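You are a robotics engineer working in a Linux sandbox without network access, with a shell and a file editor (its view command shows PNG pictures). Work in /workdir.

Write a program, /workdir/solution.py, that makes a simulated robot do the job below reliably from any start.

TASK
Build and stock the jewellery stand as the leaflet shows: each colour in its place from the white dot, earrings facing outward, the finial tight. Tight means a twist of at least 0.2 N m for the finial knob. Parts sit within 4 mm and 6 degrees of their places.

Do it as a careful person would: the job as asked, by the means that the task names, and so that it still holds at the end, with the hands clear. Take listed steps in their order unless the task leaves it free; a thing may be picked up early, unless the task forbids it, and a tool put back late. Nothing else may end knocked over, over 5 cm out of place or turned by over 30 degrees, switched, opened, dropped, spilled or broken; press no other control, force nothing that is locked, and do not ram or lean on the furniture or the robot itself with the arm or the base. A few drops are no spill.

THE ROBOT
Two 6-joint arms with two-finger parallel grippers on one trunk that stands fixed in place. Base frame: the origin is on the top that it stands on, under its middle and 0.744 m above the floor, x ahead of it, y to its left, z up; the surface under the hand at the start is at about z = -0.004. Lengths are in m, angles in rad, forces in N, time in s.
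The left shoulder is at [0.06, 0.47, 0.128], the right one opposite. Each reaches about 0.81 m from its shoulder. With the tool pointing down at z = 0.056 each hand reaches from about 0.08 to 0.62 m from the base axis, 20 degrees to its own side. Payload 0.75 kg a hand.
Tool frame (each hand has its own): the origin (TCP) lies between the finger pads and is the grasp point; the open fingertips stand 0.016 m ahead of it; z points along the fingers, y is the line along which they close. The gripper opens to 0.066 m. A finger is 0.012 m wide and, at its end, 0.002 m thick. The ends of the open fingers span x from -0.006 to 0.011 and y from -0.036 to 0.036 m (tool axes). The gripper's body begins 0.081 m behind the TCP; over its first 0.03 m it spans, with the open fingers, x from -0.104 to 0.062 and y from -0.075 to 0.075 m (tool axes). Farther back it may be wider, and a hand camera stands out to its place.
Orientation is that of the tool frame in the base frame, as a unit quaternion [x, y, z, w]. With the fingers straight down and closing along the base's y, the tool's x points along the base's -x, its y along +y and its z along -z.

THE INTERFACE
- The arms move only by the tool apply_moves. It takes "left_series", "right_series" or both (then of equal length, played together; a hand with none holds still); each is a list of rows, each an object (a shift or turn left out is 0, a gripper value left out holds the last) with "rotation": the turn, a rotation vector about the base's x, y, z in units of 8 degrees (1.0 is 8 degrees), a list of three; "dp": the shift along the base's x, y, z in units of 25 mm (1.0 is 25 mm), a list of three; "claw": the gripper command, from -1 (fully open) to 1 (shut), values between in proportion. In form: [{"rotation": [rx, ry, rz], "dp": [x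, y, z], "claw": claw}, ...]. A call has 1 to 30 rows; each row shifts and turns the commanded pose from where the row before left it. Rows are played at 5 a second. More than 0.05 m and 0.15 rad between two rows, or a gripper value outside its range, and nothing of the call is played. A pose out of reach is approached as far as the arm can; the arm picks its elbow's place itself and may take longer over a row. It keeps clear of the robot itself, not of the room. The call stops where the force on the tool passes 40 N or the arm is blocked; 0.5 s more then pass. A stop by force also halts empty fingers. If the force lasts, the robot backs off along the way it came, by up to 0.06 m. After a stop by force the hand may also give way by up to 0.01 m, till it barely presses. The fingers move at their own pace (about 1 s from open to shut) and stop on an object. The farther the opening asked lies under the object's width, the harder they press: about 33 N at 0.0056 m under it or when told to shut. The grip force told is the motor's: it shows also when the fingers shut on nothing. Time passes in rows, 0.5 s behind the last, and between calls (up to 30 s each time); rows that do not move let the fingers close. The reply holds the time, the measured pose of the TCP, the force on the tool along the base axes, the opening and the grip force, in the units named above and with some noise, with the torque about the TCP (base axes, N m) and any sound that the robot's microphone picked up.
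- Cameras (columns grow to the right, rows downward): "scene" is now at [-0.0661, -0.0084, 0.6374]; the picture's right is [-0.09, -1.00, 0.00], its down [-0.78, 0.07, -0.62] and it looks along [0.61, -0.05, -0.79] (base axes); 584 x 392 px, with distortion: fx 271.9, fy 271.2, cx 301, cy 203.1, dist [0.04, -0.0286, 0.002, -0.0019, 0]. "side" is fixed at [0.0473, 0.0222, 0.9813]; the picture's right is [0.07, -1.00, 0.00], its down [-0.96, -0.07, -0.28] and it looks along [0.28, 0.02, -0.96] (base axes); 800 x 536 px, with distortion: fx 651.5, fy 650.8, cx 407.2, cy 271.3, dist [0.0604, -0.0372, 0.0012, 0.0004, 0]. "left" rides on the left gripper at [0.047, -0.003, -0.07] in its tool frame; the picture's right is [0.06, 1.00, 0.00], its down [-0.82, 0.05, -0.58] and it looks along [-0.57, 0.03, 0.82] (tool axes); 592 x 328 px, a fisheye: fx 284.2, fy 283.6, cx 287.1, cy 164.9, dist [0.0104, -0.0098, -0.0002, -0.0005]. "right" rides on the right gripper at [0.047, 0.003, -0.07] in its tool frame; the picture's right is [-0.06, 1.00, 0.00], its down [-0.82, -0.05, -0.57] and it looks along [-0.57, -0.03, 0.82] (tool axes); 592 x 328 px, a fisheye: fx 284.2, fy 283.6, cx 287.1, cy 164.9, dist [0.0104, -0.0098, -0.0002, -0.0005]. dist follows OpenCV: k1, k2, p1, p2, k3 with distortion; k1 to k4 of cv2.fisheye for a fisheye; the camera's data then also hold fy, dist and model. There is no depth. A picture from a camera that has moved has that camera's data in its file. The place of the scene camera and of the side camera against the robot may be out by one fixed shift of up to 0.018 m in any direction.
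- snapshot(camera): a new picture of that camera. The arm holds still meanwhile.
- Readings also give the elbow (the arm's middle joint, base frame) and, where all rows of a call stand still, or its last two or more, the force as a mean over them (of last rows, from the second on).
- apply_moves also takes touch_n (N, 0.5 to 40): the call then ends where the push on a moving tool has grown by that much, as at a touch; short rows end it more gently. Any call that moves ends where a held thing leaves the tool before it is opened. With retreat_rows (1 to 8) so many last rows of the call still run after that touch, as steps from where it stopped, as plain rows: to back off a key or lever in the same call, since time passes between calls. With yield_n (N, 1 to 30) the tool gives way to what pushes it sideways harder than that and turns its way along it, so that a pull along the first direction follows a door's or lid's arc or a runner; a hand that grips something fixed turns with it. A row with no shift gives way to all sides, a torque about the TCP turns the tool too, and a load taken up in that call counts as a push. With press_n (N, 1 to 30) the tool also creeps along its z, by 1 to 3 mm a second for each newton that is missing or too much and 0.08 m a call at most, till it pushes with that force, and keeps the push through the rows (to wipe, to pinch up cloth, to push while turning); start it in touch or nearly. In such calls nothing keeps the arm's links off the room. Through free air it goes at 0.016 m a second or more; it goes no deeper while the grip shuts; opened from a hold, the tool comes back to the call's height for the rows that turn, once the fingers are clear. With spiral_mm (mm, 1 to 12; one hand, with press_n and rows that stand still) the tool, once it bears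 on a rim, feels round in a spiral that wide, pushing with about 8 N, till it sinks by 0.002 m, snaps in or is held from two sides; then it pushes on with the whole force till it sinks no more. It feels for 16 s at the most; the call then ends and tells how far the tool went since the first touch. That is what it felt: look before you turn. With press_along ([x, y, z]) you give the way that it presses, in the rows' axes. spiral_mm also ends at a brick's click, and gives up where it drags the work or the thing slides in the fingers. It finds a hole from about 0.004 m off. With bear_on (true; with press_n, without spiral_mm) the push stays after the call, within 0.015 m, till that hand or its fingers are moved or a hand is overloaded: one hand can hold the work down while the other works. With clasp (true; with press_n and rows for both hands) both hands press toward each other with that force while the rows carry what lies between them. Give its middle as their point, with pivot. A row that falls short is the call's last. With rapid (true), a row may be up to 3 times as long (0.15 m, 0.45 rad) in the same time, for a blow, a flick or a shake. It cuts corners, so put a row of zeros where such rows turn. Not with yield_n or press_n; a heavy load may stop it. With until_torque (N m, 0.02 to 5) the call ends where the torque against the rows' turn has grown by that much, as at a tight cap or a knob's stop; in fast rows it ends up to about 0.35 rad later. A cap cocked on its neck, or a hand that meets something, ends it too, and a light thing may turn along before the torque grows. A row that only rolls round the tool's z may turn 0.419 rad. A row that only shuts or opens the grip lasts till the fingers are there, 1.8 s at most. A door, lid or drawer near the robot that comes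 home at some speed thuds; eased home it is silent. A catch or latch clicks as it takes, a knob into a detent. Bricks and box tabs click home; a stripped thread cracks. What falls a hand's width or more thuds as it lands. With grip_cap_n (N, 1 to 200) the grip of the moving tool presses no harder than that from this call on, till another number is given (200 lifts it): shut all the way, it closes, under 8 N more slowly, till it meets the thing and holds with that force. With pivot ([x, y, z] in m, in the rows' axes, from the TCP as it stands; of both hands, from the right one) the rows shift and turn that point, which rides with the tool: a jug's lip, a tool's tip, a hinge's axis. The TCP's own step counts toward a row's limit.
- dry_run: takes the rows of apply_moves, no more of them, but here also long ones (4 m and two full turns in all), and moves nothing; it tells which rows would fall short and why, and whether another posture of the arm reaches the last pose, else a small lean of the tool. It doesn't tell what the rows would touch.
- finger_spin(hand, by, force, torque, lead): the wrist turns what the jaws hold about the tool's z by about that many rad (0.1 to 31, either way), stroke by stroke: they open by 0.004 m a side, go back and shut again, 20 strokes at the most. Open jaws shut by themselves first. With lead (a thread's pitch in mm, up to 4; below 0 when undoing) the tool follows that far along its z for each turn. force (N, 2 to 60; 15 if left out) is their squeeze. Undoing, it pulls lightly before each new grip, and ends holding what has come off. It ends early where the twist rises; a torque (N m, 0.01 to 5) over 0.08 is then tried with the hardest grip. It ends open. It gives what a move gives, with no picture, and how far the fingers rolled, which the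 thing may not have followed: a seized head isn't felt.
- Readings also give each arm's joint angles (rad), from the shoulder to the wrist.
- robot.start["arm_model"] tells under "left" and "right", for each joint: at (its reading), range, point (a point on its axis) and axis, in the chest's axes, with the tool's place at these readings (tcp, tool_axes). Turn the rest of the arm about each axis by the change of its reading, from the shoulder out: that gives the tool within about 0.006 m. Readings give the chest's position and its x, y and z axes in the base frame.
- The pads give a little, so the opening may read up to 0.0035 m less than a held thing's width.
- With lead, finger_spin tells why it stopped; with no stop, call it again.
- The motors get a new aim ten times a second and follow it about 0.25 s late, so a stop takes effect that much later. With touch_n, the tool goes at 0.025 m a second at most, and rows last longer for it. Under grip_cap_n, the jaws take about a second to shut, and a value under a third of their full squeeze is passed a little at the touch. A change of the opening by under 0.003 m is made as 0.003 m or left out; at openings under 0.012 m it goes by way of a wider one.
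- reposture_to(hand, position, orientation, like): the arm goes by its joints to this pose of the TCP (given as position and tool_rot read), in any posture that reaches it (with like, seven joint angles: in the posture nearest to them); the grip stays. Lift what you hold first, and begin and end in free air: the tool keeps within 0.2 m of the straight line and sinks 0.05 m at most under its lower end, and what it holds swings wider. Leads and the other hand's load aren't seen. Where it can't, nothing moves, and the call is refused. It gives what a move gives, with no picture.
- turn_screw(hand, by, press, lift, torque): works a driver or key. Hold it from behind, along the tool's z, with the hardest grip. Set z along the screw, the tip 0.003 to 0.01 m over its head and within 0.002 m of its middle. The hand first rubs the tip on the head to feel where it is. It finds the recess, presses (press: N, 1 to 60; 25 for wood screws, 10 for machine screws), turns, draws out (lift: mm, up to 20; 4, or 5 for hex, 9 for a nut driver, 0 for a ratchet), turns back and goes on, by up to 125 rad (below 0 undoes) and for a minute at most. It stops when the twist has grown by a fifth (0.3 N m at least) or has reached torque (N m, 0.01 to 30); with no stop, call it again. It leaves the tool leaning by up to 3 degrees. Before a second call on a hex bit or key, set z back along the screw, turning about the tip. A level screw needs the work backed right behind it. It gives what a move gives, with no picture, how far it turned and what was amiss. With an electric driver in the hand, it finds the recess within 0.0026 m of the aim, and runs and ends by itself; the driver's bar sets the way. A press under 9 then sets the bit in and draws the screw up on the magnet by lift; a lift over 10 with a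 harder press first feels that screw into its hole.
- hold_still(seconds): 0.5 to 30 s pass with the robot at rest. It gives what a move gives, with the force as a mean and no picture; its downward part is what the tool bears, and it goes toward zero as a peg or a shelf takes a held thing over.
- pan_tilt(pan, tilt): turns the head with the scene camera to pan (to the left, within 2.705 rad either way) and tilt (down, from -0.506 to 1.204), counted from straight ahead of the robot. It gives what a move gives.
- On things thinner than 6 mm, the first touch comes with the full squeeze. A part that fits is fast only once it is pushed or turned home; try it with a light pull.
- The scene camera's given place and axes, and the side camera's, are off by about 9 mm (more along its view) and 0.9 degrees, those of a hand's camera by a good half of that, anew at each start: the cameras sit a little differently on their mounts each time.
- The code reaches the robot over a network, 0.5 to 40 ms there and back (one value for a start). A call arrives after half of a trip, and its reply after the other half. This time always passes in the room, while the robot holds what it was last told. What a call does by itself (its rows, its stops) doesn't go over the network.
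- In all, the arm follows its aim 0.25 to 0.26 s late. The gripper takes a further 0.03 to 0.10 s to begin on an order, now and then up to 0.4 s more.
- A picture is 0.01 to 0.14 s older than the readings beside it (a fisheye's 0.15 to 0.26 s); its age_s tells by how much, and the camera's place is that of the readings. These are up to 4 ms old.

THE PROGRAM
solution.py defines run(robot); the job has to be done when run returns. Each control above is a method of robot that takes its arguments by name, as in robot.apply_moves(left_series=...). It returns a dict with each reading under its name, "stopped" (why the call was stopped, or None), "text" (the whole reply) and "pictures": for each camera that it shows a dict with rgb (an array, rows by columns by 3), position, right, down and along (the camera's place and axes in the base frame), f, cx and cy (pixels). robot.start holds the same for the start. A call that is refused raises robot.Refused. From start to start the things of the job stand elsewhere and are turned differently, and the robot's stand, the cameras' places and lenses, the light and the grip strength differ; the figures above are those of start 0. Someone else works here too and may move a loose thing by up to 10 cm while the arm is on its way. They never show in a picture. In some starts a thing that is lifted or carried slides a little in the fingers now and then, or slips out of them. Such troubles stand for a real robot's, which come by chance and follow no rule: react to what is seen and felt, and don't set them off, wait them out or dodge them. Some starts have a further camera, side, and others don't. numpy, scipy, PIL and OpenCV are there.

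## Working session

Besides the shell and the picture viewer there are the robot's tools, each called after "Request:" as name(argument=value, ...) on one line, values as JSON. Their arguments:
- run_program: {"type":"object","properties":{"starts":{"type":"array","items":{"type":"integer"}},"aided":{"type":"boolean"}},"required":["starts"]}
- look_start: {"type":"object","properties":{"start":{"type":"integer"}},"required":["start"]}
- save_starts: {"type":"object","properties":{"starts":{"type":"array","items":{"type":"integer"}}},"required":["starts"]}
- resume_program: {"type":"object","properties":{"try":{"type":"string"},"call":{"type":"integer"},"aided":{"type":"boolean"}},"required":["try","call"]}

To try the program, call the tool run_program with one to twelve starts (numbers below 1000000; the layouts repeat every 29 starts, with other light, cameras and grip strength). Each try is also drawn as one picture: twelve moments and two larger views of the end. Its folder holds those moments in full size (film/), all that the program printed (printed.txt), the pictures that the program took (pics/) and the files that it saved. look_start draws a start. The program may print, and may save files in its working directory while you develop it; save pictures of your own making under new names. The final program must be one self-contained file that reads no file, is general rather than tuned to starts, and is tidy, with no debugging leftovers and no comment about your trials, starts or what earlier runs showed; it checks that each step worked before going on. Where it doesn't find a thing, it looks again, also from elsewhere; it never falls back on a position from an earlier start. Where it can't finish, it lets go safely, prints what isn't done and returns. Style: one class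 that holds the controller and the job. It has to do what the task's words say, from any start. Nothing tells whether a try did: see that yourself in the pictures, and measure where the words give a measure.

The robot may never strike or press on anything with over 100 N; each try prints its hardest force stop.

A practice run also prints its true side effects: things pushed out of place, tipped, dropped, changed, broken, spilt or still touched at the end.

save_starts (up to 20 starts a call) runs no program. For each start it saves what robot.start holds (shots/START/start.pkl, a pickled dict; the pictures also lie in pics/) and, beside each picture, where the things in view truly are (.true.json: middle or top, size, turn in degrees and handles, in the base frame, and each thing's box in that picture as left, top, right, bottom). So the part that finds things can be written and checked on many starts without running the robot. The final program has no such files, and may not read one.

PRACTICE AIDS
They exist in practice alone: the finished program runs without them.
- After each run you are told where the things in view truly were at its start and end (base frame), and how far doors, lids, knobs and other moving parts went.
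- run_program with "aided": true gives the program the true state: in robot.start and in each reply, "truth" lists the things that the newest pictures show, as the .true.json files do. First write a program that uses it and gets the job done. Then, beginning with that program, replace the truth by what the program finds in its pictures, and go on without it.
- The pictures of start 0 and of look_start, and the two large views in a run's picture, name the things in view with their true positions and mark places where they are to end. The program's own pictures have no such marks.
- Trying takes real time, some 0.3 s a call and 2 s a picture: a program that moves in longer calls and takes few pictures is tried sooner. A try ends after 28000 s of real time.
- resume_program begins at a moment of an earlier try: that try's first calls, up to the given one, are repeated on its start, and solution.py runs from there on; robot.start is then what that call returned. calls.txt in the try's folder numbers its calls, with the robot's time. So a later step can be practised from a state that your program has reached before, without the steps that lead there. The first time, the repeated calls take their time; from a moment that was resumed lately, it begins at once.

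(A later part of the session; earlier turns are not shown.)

```bash
cd /workdir && cat dev/src/3_vision.py dev/src/3z_job.py
```

```text
# Pictures. A view is a picture with its lens, its gradients and the mask of what it shows freely.

FINGER_EDGE = np.array([[-11.9, 2.85, -15], [-1.2, -0.1, 14.6], [9.2, -0.1, 14.6], [16.5, 19.3, -25]])
FINGER_HULL = np.vstack([FINGER_EDGE, [[-30, 6, -66], [-30, 26, -66], [25, 5, -43], [25, 26, -43], [26, 26, -68]]]) * MM


def project(view, X):
    """Pixels of points given in the camera's axes."""
    k = view.dist
    if view.fisheye:
        r = norm(X[..., :2]) + 1e-12
        t = np.arctan2(r, X[..., 2])
        s = np.minimum(t * t, 1.6)
        flat = X[..., :2] * (t * (1 + s * (k[0] + s * (k[1] + s * (k[2] + s * k[3])))) / r)[..., None]
    else:
        a, b = np.moveaxis(np.clip(X[..., :2] / np.maximum(X[..., 2:], 1e-6), -5, 5), -1, 0)
        s = np.minimum(a * a + b * b, 2.2)
        gain = 1 + s * (k[0] + s * (k[1] + s * k[4])) + 2 * k[2] * b + 2 * k[3] * a
        flat = np.stack([a * gain + k[3] * s, b * gain + k[2] * s], -1)
    return flat * view.focal + view.centre


def sample(image, pixels):
    flat = np.asarray(pixels, np.float32).reshape(-1, 2)
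    padded = np.vstack([flat, np.zeros((1024 - len(flat) % 1024, 2), np.float32)])
    values = cv2.remap(image, padded.reshape(-1, 1024, 2), None, cv2.INTER_LINEAR)
    return values.reshape((-1,) + image.shape[2:])[:len(flat)].reshape(pixels.shape[:-1] + image.shape[2:])


def camera_pose(picture):
    u, _, v = np.linalg.svd(np.stack([picture["right"], picture["down"], picture["along"]], 1))
    return frame(picture["position"], u @ v)


def gradient(colour, *order):
    """A picture's slope. Changes of hue count double, as shadows do not make them."""
    slope, hue = cv2.Scharr(colour, -1, *order) / 32, unit(cv2.GaussianBlur(colour, (0, 0), 1.5) + 8)
    return 2.2 * slope - 1.2 * hue * np.einsum("ijk,ijk->ij", slope, hue)[..., None]


def make_view(picture):
    colour = cv2.GaussianBlur(np.asarray(picture["rgb"], np.float32), (0, 0), 0.6)
    free = np.zeros(colour.shape[:2], np.uint8)
    free[2:-2, 2:-2] = 255
    view = Record(fisheye=picture.get("model") == "fisheye", dist=picture.get("dist", [0] * 5),
                  focal=np.array([picture["f"], picture.get("fy", picture["f"])]),
                  centre=np.array([picture["cx"], picture["cy"]]), colour=colour, free=free,
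                  du=gradient(colour, 1, 0), dv=gradient(colour, 0, 1))
    if view.fisheye:
        rows, columns = np.indices(free.shape)
        free[np.hypot(columns - view.centre[0], rows - view.centre[1]) > view.focal[0]] = 0
    return view


def silhouette(view, bodies):
    """The mask of convex bodies, each given by its corners in the camera's axes."""
    mask, t = np.zeros_like(view.free), np.linspace(0, 0.5, 4)[:, None, None, None]
    for body in bodies:
        points = body * t + body[:, None] * (1 - t)
        points = points[unit(points)[..., 2] > 0.3]
        if len(points):
            cv2.fillConvexPoly(mask, cv2.convexHull(project(view, points).round().astype(np.int32)), 1)
    return mask


def grown(mask, margin):
    return cv2.dilate(mask, np.ones((2 * margin + 1,) * 2)) > 0


def tint(colours):
    """Two numbers for the hue and, with little weight, one for the brightness."""
    return np.log(np.add(colours, 8)) @ np.array([[1, 0, 0.07], [-1, 0.7, 0.07], [0, -0.7, 0.07]])


def standing_out(view, mask):
    """How well, from 0 to 1, a patch differs in colour from what lies round it."""
    free = view.free > 0
    inner, outer = tint(view.colour[free & (mask > 0)]), tint(view.colour[free & grown(mask, 5) & ~grown(mask, 2)])
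    if min(len(inner), len(outer)) < 9:
        return 0
    inner, outer = (norm(pixels - np.median(outer, 0)) for pixels in (inner, outer))
    limit = 0.45 * np.percentile(inner, 70)
    return np.mean(inner > limit) * np.mean(outer < limit) ** 2


def contrast(view, M, triples):
    """How much the middle points of triples on a card's face differ from their neighbours, and how squarely it is seen."""
    pixels, facing = project(view, carry(M, triples)).reshape(-1, 3, 2), unit(M[:3, 3]) @ M[:3, 1]
    seen = facing > 0.25 and sample(view.free, pixels).mean() > 245
    return norm(np.array([0.5, -1, 0.5]) @ np.log(sample(view.colour, pixels) + 8)).mean(), facing * seen


def earrings(view, M):
    """A vote on whether a card is the right way round at M: below 0 where its face is bare, highest where the
    hooks are at the top."""
    plain, weight = contrast(view, M, EARRINGS)
    return weight * (1 + contrast(view, M, HOOKS)[0] if plain > 0.45 else -1)


def grain(view):
    """Edge directions as vectors of twice the angle, of about even length along the crests of edges."""
    uu, vv, uv = (np.einsum("ijk,ijk->ij", a, b) for a, b in ((view.du,) * 2, (view.dv,) * 2, (view.du, view.dv)))
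    power, angle = uu + vv, np.arctan2(2 * uv, uu - vv) / 2
    pixels, across = np.indices(power.shape[::-1]).T, 2 * np.dstack([np.cos(angle), np.sin(angle)])
    crest = (view.free > 0) & (power > np.maximum(sample(power, pixels + across), sample(power, pixels - across)))
    return np.dstack([uu - vv, 2 * uv]) * (crest / (power + 30) * 1.5)[..., None]


def trace(view, M, edges):
    """Pixels, normals and pixel lengths of edge samples for poses M in the camera's axes."""
    pixels = project(view, carry(M, edges[:, :3]))
    run = (project(view, carry(M, edges[:, :3] + 1e-5 * edges[:, 3:6])) - pixels) / 1e-5
    return pixels, unit(run)[..., ::-1] * [-1, 1], norm(run) * edges[:, 7]


def visible(form, M, screens=()):
    """The edges to be seen of a shape at M. Screens are (solids, pose) that may stand in the way.

    Creases have a weight of their own against marks and the outline."""
    eye = inverse(M)[:3, 3]
    edges = outline(form, eye)
    p = edges[:, :3] + abs(edges[:, 6:7]) * UP * 1.2 * MM
    edges[blocked(form.solids, p, unit(p - eye) * 5 * MM) & (edges[:, 6] == 0), 7] *= form.crease
    edges[blocked(form.solids, p, eye - p), 7] = 0
    for solids, pose in screens:
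        A = inverse(pose) @ M
        edges[blocked(solids, carry(A, p), (eye - p) @ A[:3, :3].T), 7] = 0
    return edges[edges[:, 7] > 0]


def nearest_edges(view, pixels, normals, polarity, reach):
    """For each sample, the offset along its normal of the likeliest edge, and that edge's strength."""
    offsets = np.arange(-reach - 1, reach + 1.01, 0.5)
    probes = pixels[:, None] + normals[:, None] * offsets[:, None]
    slope = sample(view.du, probes) * normals[:, None, :1] + sample(view.dv, probes) * normals[:, None, 1:]
    size = norm(slope) * (slope.sum(2) * polarity[:, None] >= 0)
    inner = size[:, 2:-2]
    merit = np.sqrt(inner) * (inner >= size[:, 1:-3]) * (inner > size[:, 3:-1])
    merit *= np.exp(-0.5 * (offsets[2:-2] / reach) ** 2)
    row, k = np.arange(len(size)), merit.argmax(1) + 2
    a, b, c = size[row, k - 2], size[row, k], size[row, k + 2]
    offset = offsets[k] + np.clip(0.5 * (a - c) / np.minimum(a - 2 * b + c, -1e-6), -0.5, 0.5)
    found = (merit.max(1) > 0) & (sample(view.free, probes[row, k]) == 255)
    return offset, found * b * b / (b * b + 25)


def agreement(directions, pixels, normals, length):
    """How well edge samples, in each of several placings, lie along a picture's edges."""
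    wanted = np.c_[normals[:, 0] ** 2 - normals[:, 1] ** 2, 2 * normals.prod(1)] * length[:, None]
    return np.tensordot(sample(directions, pixels), wanted) / length.sum()


def rough_fit(view, edges, M, root, rng):
    """Searches the likely poses M @ motion(root @ u) for the one whose edges lie best; gives u."""
    edges = edges[::1 + len(edges) // 110]
    pixels, normals, length = trace(view, M, edges)
    flow = (project(view, carry(M @ motion(root.T * 1e-3), edges[:, :3])) - pixels) / 1e-3
    across = (flow * normals).sum(2)
    power, axes = np.linalg.eigh(across * length @ across.T / length.sum())
    spread = np.sqrt(np.maximum(power, 1e-9))
    best = np.zeros((1, 6))
    for width, blur in ((np.inf, 2.5), (4, 1.5), (1.5, 0.8)):
        if spread.max() > blur:
            sigma = np.minimum(1.3, width / spread) * (spread > 0.5 * blur)
            count = int(np.clip(np.prod(1 + 3 * sigma * spread / blur), 600, 7000))
            tries = np.resize(best, (count, 6)) + rng.normal(size=(count, 6)) * sigma @ axes.T
            blurred = cv2.GaussianBlur(view.grain, (0, 0), blur)
            scores = agreement(blurred, pixels + np.tensordot(tries, flow, 1), normals, length)
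            best = tries[np.argsort(0.003 * (tries ** 2).sum(1) - scores)[:int(2 * blur ** 2)]]
    return best[0]


def fit(view, form, M, spread, screens, rng):
    """Fits a shape, expected at M with covariance spread, to a view.

    Gives the twist from M, its information, and the share of the expected edges that are there."""
    def shown(pose):
        edges = visible(form, pose, screens)
        return edges[sample(view.free, project(view, carry(pose, edges[:, :3]))) == 255]

    edges, root = shown(M), np.linalg.cholesky(spread)
    if len(edges) < 10:
        return Record(share=0, length=0, surprise=0, twist=np.zeros(6))
    u = rough_fit(view, edges, M, root, rng)
    for k, reach in enumerate((3, 2, 2, 1.5, 1.5)):
        poses = M @ motion((u + np.eye(7, 6, -1) * 1e-3) @ root.T)
        edges = shown(poses[0]) if k in (0, 2) else edges
        if len(edges) < 10:
            return Record(share=0, length=0, surprise=0, twist=np.zeros(6))
        pixels, normals, length = trace(view, poses[0], edges)
        offset, strength = nearest_edges(view, pixels, normals, edges[:, 6], reach)
        A = ((project(view, carry(poses[1:], edges[:, :3])) - pixels) * normals).sum(2) / 1e-3
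        trust, step = strength * length * 4 / np.sqrt(length.sum() + 50), np.zeros(6)
        for width in (1, 0.6, 0.45):
            weight = trust / (1 + ((offset - step @ A) / (width * reach)) ** 2) ** 2
            information = A * weight @ A.T
            step = np.linalg.solve(information + np.eye(6), A @ (weight * offset) - u)
        u = u + step
    there = strength * np.exp(-(offset - step @ A) ** 2)
    whiten = np.linalg.inv(root)
    return Record(twist=root @ u, information=whiten.T @ information @ whiten, surprise=norm(u),
                  share=there @ length / length.sum(), length=length.sum())


def table_grid(step):
    """Points over the part of the table that the arms can reach."""
    return np.mgrid[step / 2 - 0.05:0.7 + step / 2:step, step / 2 - 0.58:0.55 + step / 2:step, 0:1].reshape(3, -1).T


def spin(view, form, M):
    """The turn about its z that lays a round shape's holes best on dark patches."""
    marks, turns = form.edges[form.edges[:, 6] != 0], turn(2, np.linspace(-np.pi, np.pi, 60) / form.folds)
    pixels, normals, length = trace(view, M @ turns, marks)
    slope = sample(view.du, pixels).sum(2) * normals[..., 0] + sample(view.dv, pixels).sum(2) * normals[..., 1]
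    return turns[(slope * length * (sample(view.free, pixels) > 0)).sum(1).argmax()]


def sweep(view, form, table, rest, period, far):
    """Searches a whole view for a shape that rests on the table, whose pose in the camera's axes is given.

    Yields the likeliest poses on the table, best first, each with its covariance."""
    eye = inverse(table)[:3, 3]
    reach = extent(form, rest)
    blur = np.clip(0.06 * reach * view.focal[0] / eye[2], 0.7, 4)
    step, tile = 1.8 * blur * eye[2] / view.focal[0], 0.3 * eye[2]
    yaws = np.linspace(-period / 2, period / 2, int(0.7 * period * reach / step) + 1, endpoint=False)
    offsets = np.mgrid[-tile / 2:tile / 2:step, -tile / 2:tile / 2:step, 0:1].reshape(3, -1).T
    blurred, spots = cv2.GaussianBlur(view.grain, (0, 0), blur), np.zeros((0, 5))
    for centre in table_grid(tile):
        if norm(centre - eye) > far:
            continue
        shifts = offsets[sample(view.free, project(view, carry(table, centre + offsets))) > 0]
        scores = []
        for M in table @ frame(centre) @ turn(2, yaws) @ rest if len(shifts) else ():
            edges = visible(form, M)
            edges = edges[::1 + len(edges) // 60]
            pixels, normals, length = trace(view, M, edges)
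            flow = (project(view, carry(M, edges[:, :3]) + 1e-4 * table[:3, :3].T[:, None]) - pixels) / 1e-4
            scores.append(agreement(blurred, pixels + np.tensordot(shifts, flow, 1), normals, length))
        if scores:
            spots = np.vstack([spots, np.c_[centre + shifts, yaws[np.argmax(scores, 0)], np.max(scores, 0)]])
    while len(spots):
        spot = spots[spots[:, 4].argmax()]
        spots = spots[norm(spots[:, :3] - spot[:3]) > 4.5 * step]
        pose = frame(spot[:3]) @ turn(2, spot[3]) @ rest
        shifts = np.vstack([np.hypot(0.7 * step, 1.5 * MM) * np.eye(2, 3), 0.045 * eye[2] * (eye - spot[:3])]) @ pose[:3, :3]
        spread = np.diag([0.5 * MM] * 3 + [0.7 * DEG] * 3) ** 2
        spread[:3, :3] += shifts.T @ shifts
        spread[3:, 3:] += np.outer(rest[2, :3], rest[2, :3]) * (1.5 * step / reach) ** 2
        yield pose, spread


def best_shift(views, form, pose, shifts):
    """The pose, shifted to where the shape lies best on the strange edges of all views, and its score there."""
    scores = -1.0 * (carry(pose, form.edges[:, :3])[:, 2].min() + shifts[:, 2] < -0.05 * form.height - 0.004)
    for view in views:
        M = view.table @ pose
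        edges = visible(form, M)
        pixels, normals, length = trace(view, M, edges[::1 + len(edges) // 50])
        moved = project(view, carry(view.table, pose[:3, 3] + pose[:3, 2] * form.height / 2 + shifts))
        moved = np.float32(moved - moved[len(moved) // 2])
        scores += agreement(view.blurred, np.float32(pixels) + moved[:, None], normals, length)
    return frame(shifts[scores.argmax()]) @ pose, scores.max() / len(views)


def tumble(views, form, places, rng):
    """Searches several views together for a shape that may lie anyhow, near one of the places."""
    density, poses = 1, []
    for view in views:
        busy = cv2.GaussianBlur(norm(view.grain), (0, 0), min(800 * form.radius, 25))
        density = density * (0.03 + sample(busy, project(view, carry(view.table, places))))
    for _ in range(min(7, len(places))):
        place = places[density.argmax()]
        density[abs(places - place).max(1) < 0.035] = 0
        turns = Rotation.from_quat(rng.normal(size=(int(8000 * max(form.height, 2 * form.radius)), 4)))
        poses += list(frame(place, turns.as_matrix()) @ frame(-form.edges[:, :3].mean(0)))
    for step, count, blur, keep in ((5 * MM, 5, 3, 60), (2 * MM, 3, 2, 20), (MM, 2, 1, 5), (MM / 2, 2, 0.7, 1)):
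        for view in views:
            view.blurred = cv2.GaussianBlur(view.grain, (0, 0), blur)
        shifts = (np.indices([2 * count + 1] * 3).reshape(3, -1).T - count) * step
        ranked = sorted((best_shift(views, form, pose, shifts) for pose in poses), key=lambda result: -result[1])
        middle, swing = frame(UP * form.height / 2), step / max(form.height, 2 * form.radius)
        poses = [pose @ middle @ motion(np.r_[0, 0, 0, rng.normal(size=3) * 1.5 * swing * (k > 0)]) @ inverse(middle)
                 for pose, _ in ranked[:keep] for k in range(20)]
    return ranked[0]
# The job, as the leaflet shows it. Angles count from the base's x, with the white dot at 270 degrees.

LARGE = {"leaflet": 1, "base": 1, "block": 1, "rack": 1, "tier": 1, "sign": 1, "post": 1}
SMALL = {"cone": 4, "ring": 4, "finial": 1}
NEAR = 0.33
CARD_COLOURS = {"green": (75, 130, 50), "blue": (45, 85, 150), "purple": (105, 50, 130),
                "yellow": (205, 165, 30), "orange": (210, 105, 25), "red": (175, 35, 35)}
RING_COLOURS = {"yellow": (215, 175, 65), "red": (180, 60, 45), "teal": (85, 120, 103), "white": (230, 215, 195)}


def grasp(height, width, tilts, ways=range(0, 360, 15), edgewise=False):
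    """A way to hold a part: the height and its width there (mm), and the tool's orientations (degrees).

    Edgewise, the very fingertips lift a card that lies flat, with too little force to bend it."""
    turns = approaches(sorted({sign * tilt for tilt in tilts for sign in (-1, 1)}), ways)
    pads = frame((UP * height - 4.5 * edgewise * turns[..., :3, 2]) * MM) @ turns
    return Record(height=height * MM, width=width * MM, pads=pads, edgewise=edgewise, round=len(ways) > 4)


GRASPS = {"card": [grasp(56.5, 3, range(0, 61, 10), (0, 180)),
                   *(grasp(height, 40, (80, 90, 100), (90, 270), True) for height in (30, 20, 40, 10, 50))],
          "post": [grasp(170, 12.2, range(0, 131, 10), range(0, 360, 90))],
          "tier": [grasp(50, 26, range(0, 91, 10))],
          "cone": [grasp(29, 14.8, range(0, 111, 10)), grasp(13, 24.9, range(120, 161, 10))],
          "ring": [grasp(8.5, 23.3, range(0, 81, 10))],
          "sign": [grasp(16, 22, range(0, 81, 10), (0, 180))],
          "finial": [grasp(21, 26.8, range(0, 161, 10))]}
PECKS = np.array([(0, 0, 0)] + [0.55 * MM * np.sqrt(k) * turn(2, 2.4 * k)[:3, 0] for k in range(24)])
CLEAR = 0.013
MEETING = (0.25, 0, 0.3)

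# The sign of the hand's tilt at which its camera does not show a long part's foot.
BLIND_TILT = {"card": 1, "post": -1}


def part(kind, colour, parent, angle, radius, height, depth):
    """A part: its kind and colour, what it sits on, its place there (degrees, mm), and how deep it goes in."""
    place = turn(2, angle * DEG) @ frame((radius * MM, 0, height * MM)) @ turn(2, 90 * DEG * (kind == "card"))
    return Record(kind=kind, colour=colour, parent=parent, place=place, depth=depth * MM,
                  name=colour + " " + kind if colour else kind)


PEGS = (135, 45, 315, 225)
PARTS = [*(part("card", colour, "base", a, 71.9, 10.2, 15) for colour, a in zip(CARD_COLOURS, (60, 120, 180, 0, 300, 240))),
         part("post", None, "base", 0, 0, 6.5, 18),
         part("tier", None, "post", 0, 0, 102.6, 88.4),
         *(part("cone", None, "tier", a, 43.9, 1.8, 10) for a in PEGS),
         *(part("ring", colour, "tier", a, 43.9, 17.8, 34) for colour, a in zip(RING_COLOURS, PEGS)),
         part("sign", None, "post", 0, 0, 165.2, 26),
         part("finial", None, "post", 0, 0, 196, 4.8)]

# The finial: the way that its thread draws it down, and the twist (N m) that must last while it is turned on.
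THREAD, TIGHT = 0.0048, 0.23

# How far (mm, degrees) a thing may have been nudged on the table, or have slid in the fingers.
NUDGE, SLIDE = (5, 5, 0, 0, 0, 6), (3, 0.2, 3, 1, 8, 1)
PLAY = {"card": (0.6, 0.5, 0.4, 2.5, 0.7, 1), "ring": (0.9, 0.9, 0.5, 1, 1, 0), "finial": (0.7, 0.7, 2, 0.5, 0.5, 0)}
```

```bash
cd /workdir && cat dev/src/4_est.py dev/src/5_move.py
```

```text
class Unfinished(Exception):
    """A step could not be done."""


class StandBuilder:
    """The controller and the job."""

    def __init__(self, robot):
        self.robot, self.reading = robot, robot.start
        self.rng = np.random.default_rng(0)
        self.state, self.covariance = np.zeros(0), np.zeros((0, 0))
        self.size = self.new_states([0.035])
        self.state[self.size] = 0.97
        self.table = Record(parent=None, index=self.new_states([0.008]))
        self.head = Record(parent=None, index=self.new_states([0.01] * 6 + [1 * DEG] * 3))
        self.arms = [self.new_arm(name) for name in ("left", "right")]
        self.things, self.active, self.to_do, self.task = [], None, list(PARTS), None
        self.cells = table_grid(0.01)
        self.suspicion, self.hints, self.lost = np.zeros(len(self.cells)), [], None
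        self.new_thing("trunk", self.table, frame(), [0] * 6)
        self.new_thing("neck", self.table, turn(1, -11 * DEG), [0] * 6)
        for arm in self.arms:
            self.new_thing("pedestal", self.table, frame(arm.shoulder[:3, 3] * [1, 1, 0]), [0] * 6)

    # What is known: the filter and what the cameras tell it.

    def new_states(self, sigma):
        index = len(self.state) + np.arange(len(sigma))
        self.state = np.pad(self.state, (0, len(sigma)))
        self.covariance = np.pad(self.covariance, (0, len(sigma)))
        self.covariance[index, index] = np.square(sigma)
        return index

    def new_arm(self, name):
        """An arm; its states are the joints' offsets, its own mount and its camera's mount."""
        model = self.reading["arm_model"][name]
        mirror = np.sign(model["axis"][0][2])
        sigma = np.r_[[1 * DEG] * 3, [2.2 * DEG] * 3, [4 * MM] * 3, [0.5 * DEG] * 3, [4 * MM] * 3, [0.5 * DEG] * 3]
        arm = Record(name=name, parent=None, index=self.new_states(sigma), held=None, unsure=1,
                     signs=np.array([mirror, 1, 1, mirror, 1, mirror]), q=None, mount=None,
                     shoulder=frame(np.add(model["point"][1], self.reading["chest position"])))
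        self.read(arm)
        arm.command, arm.waits = arm.q - droop(arm.q), PARKED * arm.signs
        return arm

    def read(self, arm):
        """Takes over the newest readings; the tool's position refines the coarser joint angles."""
        q = np.array(self.reading[arm.name + "_joint angles"])[JOINTS] * arm.signs
        tips = links(arm.shoulder, q + np.eye(7, 6, -1) * 1e-4)[-1][:, :3, 3]
        J = (tips[1:] - tips[0]) / 1e-4
        q += J @ np.linalg.solve(J.T @ J + 0.01 * np.eye(3), self.reading[arm.name + "_position"] - tips[0])
        if arm.q is not None:
            self.covariance[arm.index[:6], arm.index[:6]] += 0.001 ** 2 * abs(q - arm.q)
        arm.q, arm.opening = q, self.reading[arm.name + "_opening"]
        arm.force = np.array(self.reading.get(arm.name + "_mean force", self.reading[arm.name + "_wrist_force"]))

    @property
    def scale(self):
        return self.state[self.size[0]]

    def links(self, arm, q, state=None):
        """Where an arm's links truly are at the joint readings q."""
        x = (self.state if state is None else state)[..., arm.index]
        return links(arm.shoulder @ motion(x[..., 6:12]), q + x[..., :6])

    def joints(self, arm, pose):
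        """The joint readings at which the tool truly has a pose."""
        x = self.state[arm.index]
        return joints(inverse(arm.shoulder @ motion(x[6:12])) @ pose) - x[:6]

    def pose(self, thing, state=None):
        """Where a thing, the table or an arm's tool truly is."""
        x = (self.state if state is None else state)[..., thing.index]
        if thing is self.table:
            return frame(x * UP)
        if thing.parent is None:
            return self.links(thing, thing.q, state)[-1]
        return self.pose(thing.parent, state) @ thing.pivot @ motion(x) @ thing.offset

    def eye(self, view, state=None):
        """Where the camera of a view truly was."""
        x = (self.state if state is None else state)[..., view.owner.index]
        if view.owner is self.head:
            return frame(x[..., :3]) @ view.mount @ motion(x[..., 3:])
        return self.links(view.owner, view.q, state)[-1] @ view.mount @ motion(x[..., 12:18])

    def attach(self, thing, parent, pose, sigma, pivot=None):
        """From now on the thing rides on parent; it is at pose, give or take sigma (mm, degrees) about pivot."""
        pivot = frame(pose[:3, 3]) if pivot is None else pivot
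        thing.parent, thing.pivot, thing.offset = parent, inverse(self.pose(parent)) @ pivot, inverse(pivot) @ pose
        self.state[thing.index] = self.covariance[thing.index] = self.covariance[:, thing.index] = 0
        self.doubt(thing, sigma)

    def doubt(self, thing, sigma):
        self.covariance[thing.index, thing.index] += (np.array(sigma) * np.repeat([MM, DEG], 3)) ** 2

    def new_thing(self, kind, parent, pose, sigma):
        thing = Record(kind=kind, form=RESTS[kind][0][0], index=self.new_states([0] * 6), colour=None,
                       evidence=0, seat=None, fitted=False, fallen=False)
        self.attach(thing, parent, pose, sigma)
        self.things.append(thing)
        return thing

    def snap(self, arm=None):
        """A new view from an arm's camera, or else from the head's."""
        name = arm.name if arm else "scene"
        picture = self.robot.snapshot(camera=name)["pictures"][name]
        view = make_view(picture)
        view.owner, view.mount, view.time = arm or self.head, camera_pose(picture), self.reading["time"]
        if arm:
            view.q, view.mount = arm.q, inverse(links(arm.shoulder, arm.q)[-1]) @ view.mount
            if arm.mount is None and not self.measure_fingers(view):
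                return view
            arm.mount = view.mount @ motion(self.state[arm.index[12:18]])
            finger = FINGER_HULL + [0, arm.opening / 2, 0]
            view.free[grown(silhouette(view, carry(inverse(arm.mount), [finger, finger * [1, -1, 1]])), 3)] = 0
        view.grain = grain(view)
        return view

    def measure_fingers(self, view):
        """The fingers in a hand camera's picture tell how the camera sits on its mount."""
        arm, edges = view.owner, []
        for side in (-1, 1):
            points = (FINGER_EDGE + [0, arm.opening / 2 / MM, 0]) * [1, side, 1]
            edges += [line(a, b, 1.5, -side) for a, b in zip(points, points[1:])]
        form = shape(9, 1, boxes=[(1, 1, -200, -199)], marks=edges)
        fingers = Record(kind="fingers", form=form, index=self.new_states([0] * 6))
        self.attach(fingers, arm, self.pose(arm), [0.25] * 6)
        view.grain = grain(view)
        return self.measure(view, fingers, 0.55)

    def match(self, view, thing):
        """Fits a thing to a view, within what the filter holds possible."""
        index, link = [self.size, view.owner.index], thing
        while link:
            index, link = index + [link.index], link.parent
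        index = np.unique(np.concatenate(index))
        states = np.tile(self.state, (len(index) + 1, 1))
        states[1 + np.arange(len(index)), index] += 1e-5
        M = inverse(self.eye(view, states)) @ self.pose(thing, states)
        if thing.kind != "fingers":
            M[:, :3, 3] /= states[:, self.size]
        J = twist(inverse(M[0]) @ M[1:]) / 1e-5
        cross = self.covariance[:, index] @ J
        spread = J.T @ cross[index] + np.diag(np.repeat([0.1 * MM, 0.1 * DEG], 3) ** 2)
        found = fit(view, thing.form, M[0], spread, self.screens(view, thing), self.rng)
        found.cross, found.spread, found.share = cross, spread, found.share * (found.surprise < 5)
        return found

    def measure(self, view, thing, least=0.45, moved=None):
        """Lets the filter learn from a thing in a view, if enough of its edges are there. Tells whether they are,
        or gives None if it is out of view.

        With moved, it also tries whether the thing, or what it stands on, has moved by about that much."""
        found = self.match(view, thing)
        if moved:
            before = self.covariance.copy()
            self.doubt(self.root(thing), moved)
            other = self.match(view, thing)
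            if other.share > max(found.share, least, 0.42) + 0.06:
                found = other
            else:
                self.covariance = before
        if found.share > least:
            self.state += found.cross @ np.linalg.solve(found.spread, found.twist)
            gain = np.linalg.solve(np.eye(6) + found.information @ found.spread, found.information)
            self.covariance -= found.cross @ (gain + gain.T) @ found.cross.T / 2
        return bool(found.share > least) if found.length else None

    def root(self, thing):
        """The thing that stands on the table, or is held, and carries this one."""
        return self.root(thing.parent) if thing.parent and thing.parent.parent else thing

    def as_seen(self, view, thing):
        """A thing's pose in a camera's axes, as if it had its nominal size."""
        M = inverse(self.eye(view)) @ self.pose(thing)
        M[:3, 3] /= self.scale
        return M

    def sized(self, pose):
        return frame(pose[..., :3, 3] * self.scale, pose[..., :3, :3])

    def screens(self, view, thing):
        """The things that may hide this one: their solids and their poses as seen."""
        things = [thing] + [t for t in self.things if t is not thing]
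        M = np.array([self.as_seen(view, t) for t in things])
        sizes = np.array([(t.form.radius, t.form.height / 2) for t in things])
        middles = M[:, :3, 3] + M[:, :3, 2] * sizes[:, 1:]
        widths = np.arcsin(np.minimum(norm(sizes) / norm(middles), 1))
        near = unit(middles) @ unit(middles[0]) > np.cos(widths + widths[0])
        return [(t.form.solids, A) for t, A, n in zip(things, M, near) if n and t is not thing]
    # Moving the arms.

    def balls(self, arm, q, gap):
        """Centres and radii of balls that cover an arm, and what it holds, at joint readings q."""
        _, upper, fore, _, _, tool = self.links(arm, q)
        finger = FINGER_BALLS + [0, gap / 2, 0, 0]
        hand = np.vstack([finger, finger * [1, -1, 1, 1], HAND_BALLS])
        if arm.held:
            edges = arm.held.form.edges
            points = carry(self.grip(arm), edges[::1 + len(edges) // 30, :3] * self.scale)
            hand = np.vstack([hand, np.c_[points, np.zeros(len(points))]])
        along = np.outer([0.05, 0.11, 0.17, 0.23, 0.29], UP)
        centres = [carry(tool, hand[:, :3]), carry(fore, along), carry(upper, along[2:])]
        return np.concatenate(centres, -2), np.r_[hand[:, 3], [0.06] * 8]

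    def room(self, arm, q, gap, ignore=(), floor=0.03, enough=0.04):
        """The free distance round an arm for each row of joint readings, up to enough."""
        centres, radii = self.balls(arm, q, gap)
        free = centres[..., 2] - radii - self.pose(self.table)[2, 3]
        free = np.where(free > 0, np.minimum(free - floor, enough), free - 0.03)
        for thing in self.things:
            if thing is not arm.held and all(thing is not t for t in ignore):
                M, form = self.pose(thing), thing.form
                near = norm(centres - M[:3, 3] - M[:3, 2] * form.height / 2) - radii < \
                    np.hypot(form.radius, form.height / 2) + enough
                near[..., -3:] &= thing.kind != "pedestal"
                points = carry(inverse(M), centres[near]) / self.scale
                gaps = distance(form.solids, points) * self.scale - np.broadcast_to(radii, near.shape)[near]
                free[near] = np.minimum(free[near], gaps)
        other, bulk = self.other(arm), radii > 0.012
        for centre, radius in [(HEAD, 0.2), *zip(*self.balls(other, other.waits, WIDEST))]:
            if radius > 0.012:
                free[..., bulk] = np.minimum(free[..., bulk], norm(centres[..., bulk, :] - centre) - radii[bulk] - radius)
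        return free.min(-1)

    def other(self, arm):
        return self.arms[arm is self.arms[0]]

    def grip(self, arm):
        """The pose of the held thing in the tool's axes."""
        return inverse(self.pose(arm)) @ self.pose(arm.held)

    def play(self, arm, commands, gap=None, **options):
        """Commands a list of joint angles, a row each. Tells whether the call ran to its end."""
        poses = links(arm.shoulder, np.vstack([arm.command, *commands]))[-1]
        shifts, turns = np.diff(poses[:, :3, 3], axis=0), twist(poses[1:] @ inverse(poses[:-1]))[:, 3:]
        rows = []
        for shift, rotation in zip(shifts.round(8), turns.round(8)):
            n = int(max(norm(shift) / 0.049, norm(rotation) / 0.148)) + 1
            rows += [{"dp": list(shift / n / 0.025), "rotation": list(rotation / n / (8 * DEG))} for _ in range(n)]
        if gap is not None:
            rows[0]["claw"] = float(np.clip(1 - 2 * gap / WIDEST, -1, 1))
        for first in range(0, len(rows), 30):
            self.take(self.robot.apply_moves(**{arm.name + "_series": rows[first:first + 30]}, **options))
            if self.reading["stopped"] or "out of reach" in self.reading["text"]:
                arm.command, arm.unsure = arm.q - droop(arm.q), 1
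                self.check_hold(arm)
                return False
        arm.command = np.array(commands[-1])
        return True

    def take(self, reading):
        self.reading = reading
        for arm in self.arms:
            self.read(arm)

    def follow(self, arm, path, gap=None, free=True, **options):
        """Moves through a list of joint readings, allowing for the joints' droop and friction."""
        commands, last, lag = [], arm.q, 0
        for q in path:
            lag, last = np.clip(lag + (q - last) / 0.0015, -1, 1), q
            commands.append(q - droop(q) + lag * FRICTION_LAG)
        arrived = self.play(arm, commands + commands[-1:] * 3, gap, **options)
        if arrived and free:
            arm.command += arm.unsure * (arm.q - path[-1])
            arm.unsure = max(0.3, arm.unsure * 0.7)
        return arrived

    def straight(self, arm, start, goal, step):
        """Joint readings along a straight way of the tool between two poses."""
        move = twist(inverse(start) @ goal)
        count = int(max(norm(move[:3]), 0.15 * norm(move[3:])) / step) + 1
        return self.joints(arm, start @ motion(np.outer(np.arange(1, count + 1) / count, move)))

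    def slide(self, arm, goal, step=0.01, **options):
        """Moves the tool straight to a pose."""
        path = self.straight(arm, self.pose(arm), goal, step)
        if slack(path).min() < -0.1:
            raise Unfinished("the " + arm.name + " arm cannot reach")
        return self.follow(arm, path, **options)

    def spaced(self, arm, stops, step=0.04):
        """Joint angles along straight runs between stops, about step apart at the tool."""
        path = []
        for a, b in zip(stops, stops[1:]):
            poses = links(arm.shoulder, np.linspace(a, b, 7))[-1]
            moves = 6 * twist(inverse(poses[:-1]) @ poses[1:])
            count = max(norm(moves[:, :3]).max(), 0.29 * norm(moves[:, 3:]).max(), 0.2 * abs(b - a).max()) / step
            path += list(np.linspace(a, b, int(count) + 2)[1:])

    def travel(self, arm, goal, gap=None):
        """Goes through free air to the joint readings goal."""
        if self.active not in (None, arm):
            self.park()
        gap = None if arm.held else gap
        self.active, widest = arm, max(arm.opening, gap or 0)
        ends = np.array([arm.q, goal])
        tips, rooms = self.links(arm, ends)[-1][:, :3, 3], self.room(arm, ends, widest)
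        for attempt in range(200):
            detour = ends + self.rng.normal(size=(2, 6)) * 0.3 * (attempt > 6)
            detour[:, 1] -= 0.1 * (attempt % 7)
            stops = [ends[0], *np.clip(detour, LOWER, UPPER)[:2 * attempt], goal]
            path = self.spaced(arm, stops, 0.025)
            away = norm(self.links(arm, path)[-1][:, None, :3, 3] - tips)
            if (self.room(arm, path, widest) > np.minimum(0.035, (rooms - 0.004 + 0.15 * away).min(1))).all():
                break
        else:
            raise Unfinished("no free way for the " + arm.name + " arm")
        *path, before, _ = arm.q, *self.spaced(arm, stops)
        if not self.follow(arm, path[1:] + [goal + (before - goal) * rest for rest in (1, 0.4, 0.1, 0)], gap):
            raise Unfinished("the " + arm.name + " arm was stopped on its way")

    def park(self):
        """One arm works at a time, while the other waits."""
        if self.active:
            self.travel(self.active, self.active.waits)
        self.active = None

    def viewpoints(self, arm, point, distances):
        """Joint readings, clear of everything, from which a hand's camera sees a point beyond the fingers."""
        sight = arm.mount[:3, 3] + np.outer(distances, [-np.sin(0.33), 0, np.cos(0.33)])
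        poses = frame(point) @ approaches(np.arange(-60, 61, 10))[:, :, None] @ frame(-sight)
        q = self.joints(arm, poses.reshape(-1, 4, 4))
        q = q[slack(q) > 0.1]
        return q[self.room(arm, q, WIDEST) > 0.036]

    def look_at(self, point, distance, whim=0.0, side=(0, 0, 0), slant=0.65, arms=None):
        """Takes a hand's camera to a slanting view of a point, from the given side if it can.

        With whim it picks the place more freely."""
        options = []
        for arm in arms or self.arms:
            q = self.viewpoints(arm, point, distance * np.array([1, 1.2, 1.5]))
            rays = (self.links(arm, q)[-1] @ arm.mount)[:, :3, 3] - point
            cost = 4 * abs(np.arccos(unit(rays)[:, 2]) - slant) + 3 * norm(rays) / distance + 0.3 * norm(q - arm.q)
            cost += 0.1 / slack(q) + whim * self.rng.random(len(q)) + 3 * self.hidden(point + 0.12 * rays, rays)
            cost += 3 * bool(arm.held) - 5 * unit(rays * [1, 1, 0]) @ side
            options += [(c, arm, joints) for c, joints in zip(cost, q)]
        if not options:
            raise Unfinished("no view of the place at %.2f, %.2f" % tuple(point[:2]))
        _, arm, q = min(options, key=lambda option: option[0])
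        self.travel(arm, q, WIDEST)
        return self.snap(arm)

    def hidden(self, points, rays):
        """Which of the rays from these points are blocked by some thing."""
        result = np.zeros(len(rays), bool)
        for thing in self.things:
            M = inverse(self.pose(thing)) / self.scale
            result |= blocked(thing.form.solids, carry(M, points), rays @ M[:3, :3].T)
        return result
```

```bash
cd /workdir && cat dev/src/6_find.py
```

```text
    # Finding the parts.

    def every(self, kind):
        return [thing for thing in self.things if thing.kind == kind]

    def the(self, kind):
        return max(self.every(kind), key=lambda thing: thing.evidence)

    def loose(self, kinds):
        return [thing for thing in self.things if thing.kind in kinds and thing.parent is self.table]

    def middle(self, thing):
        return carry(self.pose(thing), [UP * thing.form.height / 2 * self.scale])[0]

    def colours(self, view, M, points):
        """The tints at those points of a shape at M that the fingers leave free."""
        pixels = project(view, carry(M, points))
        return tint(sample(view.colour, pixels))[sample(view.free, pixels) == 255]

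    def candidates(self, view, kind):
        """The places at which a view seems to show a kind of thing on the table."""
        table = self.as_seen(view, self.table)
        eye = inverse(table)[:3, 3]
        for form, rest, period in RESTS[kind]:
            for pose, spread in islice(sweep(view, form, table, rest, period, NEAR if kind in SMALL else 2), 12):
                found = fit(view, form, table @ pose, spread, (), self.rng)
                if kind in ("base", "tier"):
                    pose = pose @ motion(found.twist)
                    pose = pose @ spin(view, form, table @ pose)
                    found = fit(view, form, table @ pose, spread / 9, (), self.rng)
                pose = pose @ motion(found.twist)
                M, ray = table @ pose, eye - pose[:3, 3]
                if found.share < 0.38 or found.length < 0.75 * trace(view, M, visible(form, M))[2].sum() \
                        or kind in SMALL and unit(ray)[2] > 0.96:
                    continue
                found.mask = body = silhouette(view, [carry(M, corners(solid)) for solid in form.solids])
                found.foot = silhouette(view, [carry(M, corners(solid)) for solid in form.solids if solid[3] < 0.025])
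                found.kind, found.form, found.colour = kind, form, None
                if kind == "ring":
                    rim = np.median(self.colours(view, M, RING_RIM), 0)
                    found.colour = min(RING_COLOURS, key=lambda name: norm(rim - tint(RING_COLOURS[name])))
                    body = body & ~silhouette(view, [carry(M, RING_HOLE)])
                found.pose = frame(ray * (rest - pose)[2, 3] / ray[2]) @ pose
                quality = found.share * (1 if kind == "leaflet" else 0.5 + 0.5 * standing_out(view, body))
                found.evidence, found.faint = (quality - 0.2) * np.sqrt(found.mask.sum()), quality < 0.34 and kind in SMALL
                if quality > 0.23:
                    yield found

    def recurs(self, view, found):
        """A faint find draws more looks, and counts once three views have shown it at the same place."""
        place = found.pose[:3, 3]
        self.hints.append(Record(kind=found.kind, place=place, time=view.time))
        count = len({hint.time for hint in self.hints if hint.kind == found.kind and norm(hint.place - place) < 0.006})
        self.suspicion[norm(self.cells - place).argmin()] = 0.04 * (count < 3)
        return count > 2

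    def discover(self, view, kinds):
        """Searches a view for loose things of some kinds, and takes note of them. Gives those that it shows."""
        others = [t for t in self.things if t.kind not in kinds or t.parent is not self.table]
        taken = silhouette(view, [carry(self.as_seen(view, t), corners(s)) for t in others for s in t.form.solids])
        shown = []
        for found in sorted((f for kind in kinds for f in self.candidates(view, kind)), key=lambda f: -f.evidence):
            if taken[found.foot > 0].mean() < 0.4 and sum(t.kind == found.kind for t in shown) < kinds[found.kind] \
                    and (not found.faint or self.recurs(view, found)):
                taken |= found.mask
                shown.append(self.note(view, found))
        view.taken = taken
        return shown

    def note(self, view, found):
        """Enters a find, unless the thing there is better known already."""
        pose = self.pose(self.table) @ self.sized(found.pose)
        middle = carry(pose, [UP * found.form.height / 2])[0]
        if found.kind in SMALL:
            same = [thing for thing in self.loose(SMALL) if norm((self.middle(thing) - middle)[:2]) < 0.022]
        else:
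            same = self.loose([found.kind])
        thing = same[0] if same else self.new_thing(found.kind, self.table, pose, [0] * 6)
        if found.evidence > thing.evidence:
            twins = pose @ turn(2, np.arange(found.form.folds) * 2 * np.pi / found.form.folds)
            thing.kind, thing.form, thing.colour, thing.evidence = found.kind, found.form, found.colour, found.evidence
            aside = 3 if view.fisheye else 15
            if lean(pose) < 0.1:
                yaw = heading(twins[(twins[:, :, 0] @ self.pose(thing)[:, 0]).argmax(), :, 0])
                self.attach(thing, self.table, frame(pose[:3, 3]) @ turn(2, yaw), [aside, aside, 0.1, 0.1, 0.1, 3])
            else:
                self.attach(thing, self.table, pose, [aside, aside, 0.5, 1, 1, 4])
        if thing.kind != "leaflet":
            self.measure(view, thing)
        return thing

    def overview(self, kinds):
        """Finds large things with the head's camera, and the spots where small ones may be."""
        self.park()
        for pan, tilt in ((0, 0.92), (0.4, 0.8), (-0.4, 0.8), (0.6, 1.15), (-0.6, 1.15)):
            self.take(self.robot.pan_tilt(pan=pan, tilt=tilt))
            view = self.snap()
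            for thing in self.loose(kinds):
                thing.evidence = 0
            shown = [thing.kind for thing in self.discover(view, {kind: 1 for kind in kinds})]
            if pan == 0:
                hues = tint(view.colour) * [1, 1, 2]
                spots = norm(cv2.GaussianBlur(hues, (0, 0), 2) - cv2.GaussianBlur(hues, (0, 0), 6))
                spots[grown(view.taken, 5)] = 0.015
                self.suspicion = sample(spots, project(view, carry(self.as_seen(view, self.table), self.cells + UP * 0.01)))
                self.suspicion = np.clip(self.suspicion, 0.005, 0.05) / (1 + (norm(self.cells - [0.3, 0, 0]) / 0.4) ** 4)
            kinds = [kind for kind in kinds if kind not in shown]
            if not kinds:
                return
        if set(kinds) - {"block", "leaflet"}:
            raise Unfinished("not found: " + ", ".join(kinds))

    def survey(self, point, whim):
        """Looks for small things round a point from close by. Gives those that are seen."""
        cells = carry(self.pose(self.table), (self.cells + UP * 0.01) * self.scale)
        self.suspicion[norm((cells - point)[:, :2]) < 0.03] *= 0.2
        view = self.look_at(point, 0.19, whim)
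        rays = self.eye(view)[:3, 3] - cells
        inside = sample(cv2.erode(view.free, np.ones((35, 35))), project(view, carry(inverse(self.eye(view)), cells)))
        self.suspicion[(inside > 0) & (norm(rays) < NEAR - 0.04) & (unit(rays)[:, 2] < 0.94)] *= 0.2
        return self.discover(view, SMALL)

    def strange(self, view):
        """Takes the edges of known things out of a view."""
        for thing in self.loose(("base", "rack", "block")):
            self.measure(view, thing, 0.5)
        known, view.table = np.zeros_like(view.free), self.as_seen(view, self.table)
        for thing in self.things:
            M = self.as_seen(view, thing)
            edges = visible(thing.form, M)
            dashes = project(view, carry(M, edges[:, None, :3] + edges[:, None, 3:6] * [[-3 * MM], [3 * MM]]))
            cv2.polylines(known, dashes.round().astype(np.int32), False, 1, 4)
            if thing.kind in ("leaflet", "sign", *SMALL):
                known |= silhouette(view, [carry(M, corners(solid)) for solid in thing.form.solids])
        view.grain[known > 0] = 0
        return view

    def rummage(self, part, point):
        """Looks round a point from three sides for a part that may lie anyhow, then round the likeliest find."""
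        form, near = SHAPES[part.kind], norm((self.cells - point / self.scale)[:, :2])
        self.suspicion[near < 0.07] *= 0.2
        places = (self.cells[near < 0.17, None] + np.outer(np.arange(0.01, 0.17, 0.01), UP)).reshape(-1, 3)
        places = places[np.minimum(self.clearance(places, self.things), places[:, 2]) < 0.035]
        for distance, start in ((0.28, 60), (0.17 + form.height / 2, 0)):
            sides = turn(2, (start + np.arange(3) * 120) * DEG)[:, :3, 0]
            views = [self.strange(self.look_at(point, distance, 1, side)) for side in sides]
            pose, score = tumble(views, form, places, self.rng)
            places = carry(pose, [form.edges[:, :3].mean(0)])
            point = carry(self.pose(self.table), places * self.scale)[0]
        if score > 0.36 - form.height / 2:
            self.note_fallen(part, pose, views)

    def note_fallen(self, part, pose, views):
        """Enters a part that lies anyhow, with its axes as nearly upright as its shape allows."""
        form = SHAPES[part.kind]
        if part.kind in ("card", "ring", "sign") and pose[2, 2] < 0:
            pose = pose @ flips(form)[2]
        if part.kind == "tier":
            pose = pose @ spin(views[0], form, views[0].table @ pose)
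        elif form.folds > 2 and lean(pose) > 0.3:
            pose = pose @ turn(2, heading(pose[2]))
        thing = self.new_thing(part.kind, self.table, self.pose(self.table) @ self.sized(pose), [0.7] * 3 + [1.5] * 3)
        thing.colour, thing.evidence, thing.fallen = part.colour, np.inf, True
        for view in views:
            self.measure(view, thing)

    def clearance(self, points, things):
        """How far points, given in the table's axes at nominal size, are from the nearest of some things."""
        points = carry(self.pose(self.table), points * self.scale)
        return np.min([distance(t.form.solids, carry(inverse(self.pose(t)), points) / self.scale) for t in things], 0)

    def search(self, parts):
        """Looks where a thing was lost, and at the likeliest spots, until there is one for each of these parts."""
        names = [part.name for part in parts]
        for attempt in range(30 if parts[0].kind in SMALL else 6):
            missing = [part for part in parts if len(self.spares(part)) < names.count(part.name)]
            if not missing:
                return
            kind, spot = missing[0].kind, self.cells[self.suspicion.argmax()] * self.scale + UP * 0.01
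            with suppress(Unfinished):
                if self.lost is None or kind in SMALL and attempt % 3:
                    self.survey(spot, whim=0.5 + 0.1 * attempt)
                elif attempt == (6 if kind in SMALL else 1):
                    self.overview([kind] if kind in LARGE else [])
                    self.suspect(self.lost)
                else:
                    self.rummage(missing[0], spot if attempt else self.lost)

    def calibrate(self, arm):
        """Learns an arm's errors by looking at the base in very different postures."""
        base, weights, views = self.the("base"), np.array([2, 1.5, 1.5, 1, 1, 0.6]), []
        for roll in (0.8, -0.8, 1.6, -1.6):
            self.snap(arm)
            if arm.mount is not None:
                break
            self.travel(arm, (PARKED + [0.4, 0.3, 0, 0, -0.3, roll]) * arm.signs, WIDEST)
        else:
            raise Unfinished("the " + arm.name + " camera does not show the fingers")
        q = self.viewpoints(arm, self.middle(base), [0.24, 0.3, 0.36])
        q = q[abs(q[:, 5]) < 2.3]
        stops = [q[norm((q - np.median(q, 0)) * weights).argmin()]]
        while len(stops) < 8:
            stops.append(q[norm((q[:, None] - stops) * weights).min(1).argmax()])
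        while stops:
            self.travel(arm, stops.pop(0), WIDEST)
            view = self.snap(arm)
            if self.measure(view, base, 0.55):
                views.append(view)
            stops.sort(key=lambda stop: norm((stop - arm.q) * weights))
        if len(views) < 5:
            raise Unfinished("the base is not where it was seen")
        self.find_dot(views)

    def find_dot(self, views):
        """Turns the base's axes so that the white dot lies where the leaflet has it."""
        base, turns = self.the("base"), turn(2, np.arange(6) * 60 * DEG)
        tints = [np.vstack([self.colours(view, self.as_seen(view, base) @ M, DOT) for view in views]) for M in turns]
        base.offset = base.offset @ turns[np.argmin([np.median(t @ [1, 1, -1]) if len(t) else 9 for t in tints])]

    def confirm(self, thing):
        """Looks at a large thing from close by, and finds it again if it has been moved."""
        for attempt in range(6):
            view = self.look_at(self.middle(thing), 0.26, whim=attempt)
            if self.measure(view, thing, 0.55, (8, 8, 0, 0, 0, 12)):
                return
            thing.evidence = 0
            if attempt % 2 or not self.discover(view, {thing.kind: 1}):
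                self.overview([thing.kind])
        raise Unfinished("the " + thing.kind + " cannot be made out")

    def spares(self, part):
        """The things that can serve as this part, the surest first."""
        things = [t for t in self.every(part.kind) if t.colour == part.colour and not t.fitted]
        return sorted(things, key=lambda thing: -thing.evidence)

    def is_there(self, thing):
        """Looks at a thing from close by, and tells whether it is still where it was."""
        standing = not thing.seat and not thing.fallen
        if standing and thing.kind in LARGE:
            with suppress(Unfinished):
                self.confirm(thing)
                return True
            return False
        for whim in (0, 2, 4):
            if standing:
                if any(seen is thing for seen in self.survey(self.middle(thing), whim)):
                    return True
            elif self.measure(self.look_at(self.middle(thing), 0.19, whim), thing, 0.45 if thing.seat else 0.35):
                return True
            elif thing.seat and not whim:
                self.confirm(self.root(thing))
        return False

    def suspect(self, point):
        self.suspicion += 0.05 / (1 + (norm((self.cells - point / self.scale)[:, :2]) / 0.1) ** 3)

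    def forget(self, thing):
        self.lost = self.middle(thing) * [1, 1, 0] + UP * 0.02
        self.suspect(self.lost)
        self.things = [t for t in self.things if t is not thing]

    def read_rack(self):
        """Finds the cards in the rack, their colours, and the side that their earrings hang on."""
        rack, flip, cards = self.the("rack"), turn(2, np.pi), []
        self.confirm(rack)
        for slot in RACK_SLOTS:
            cards.append(self.new_thing("card", rack, self.pose(rack) @ self.sized(slot), [0.7, 0.7, 0.3, 2, 2, 1]))
            cards[-1].seat = Record(parent=rack, place=slot, depth=0.015)
        heads, votes = [[] for _ in cards], np.zeros(len(cards))
        front = self.pose(rack)[:3, 1] * -np.sign(self.pose(rack)[0, 1])
        for attempt in range(10):
            view = self.look_at(self.middle(cards[abs(votes).argmin()]) / 2 + self.middle(rack) / 2, 0.24, attempt, front)
            self.measure(view, rack)
            for k, card in enumerate(cards):
                if self.measure(view, card):
                    M = self.as_seen(view, card)
                    vote, head = earrings(view, M) - earrings(view, M @ flip), self.colours(view, M, CARD_HEAD)
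                    if vote and len(head):
                        heads[k].append(np.median(head, 0))
                        votes[k] += vote
            if abs(votes).min() > 0.7:
                break
        else:
            raise Unfinished("the cards cannot be made out")
        misfit = norm(np.array([np.median(head, 0) for head in heads])[:, None] - tint(list(CARD_COLOURS.values())))
        for card, vote, index in zip(cards, votes, linear_sum_assignment(misfit ** 2)[1]):
            card.colour, card.offset = list(CARD_COLOURS)[index], card.offset if vote > 0 else card.offset @ flip

    def prepare(self):
        for arm in self.arms:
            self.follow(arm, self.spaced(arm, [arm.q, arm.q - [0, 0.25, 0, 0, 0, 0], PARKED * arm.signs]), WIDEST)
        self.overview(list(LARGE))
        for arm in self.arms:
            self.calibrate(arm)
        self.overview([kind for kind in LARGE if kind != "base"])
        self.search([part for part in PARTS if part.kind in SMALL])
        self.read_rack()
```

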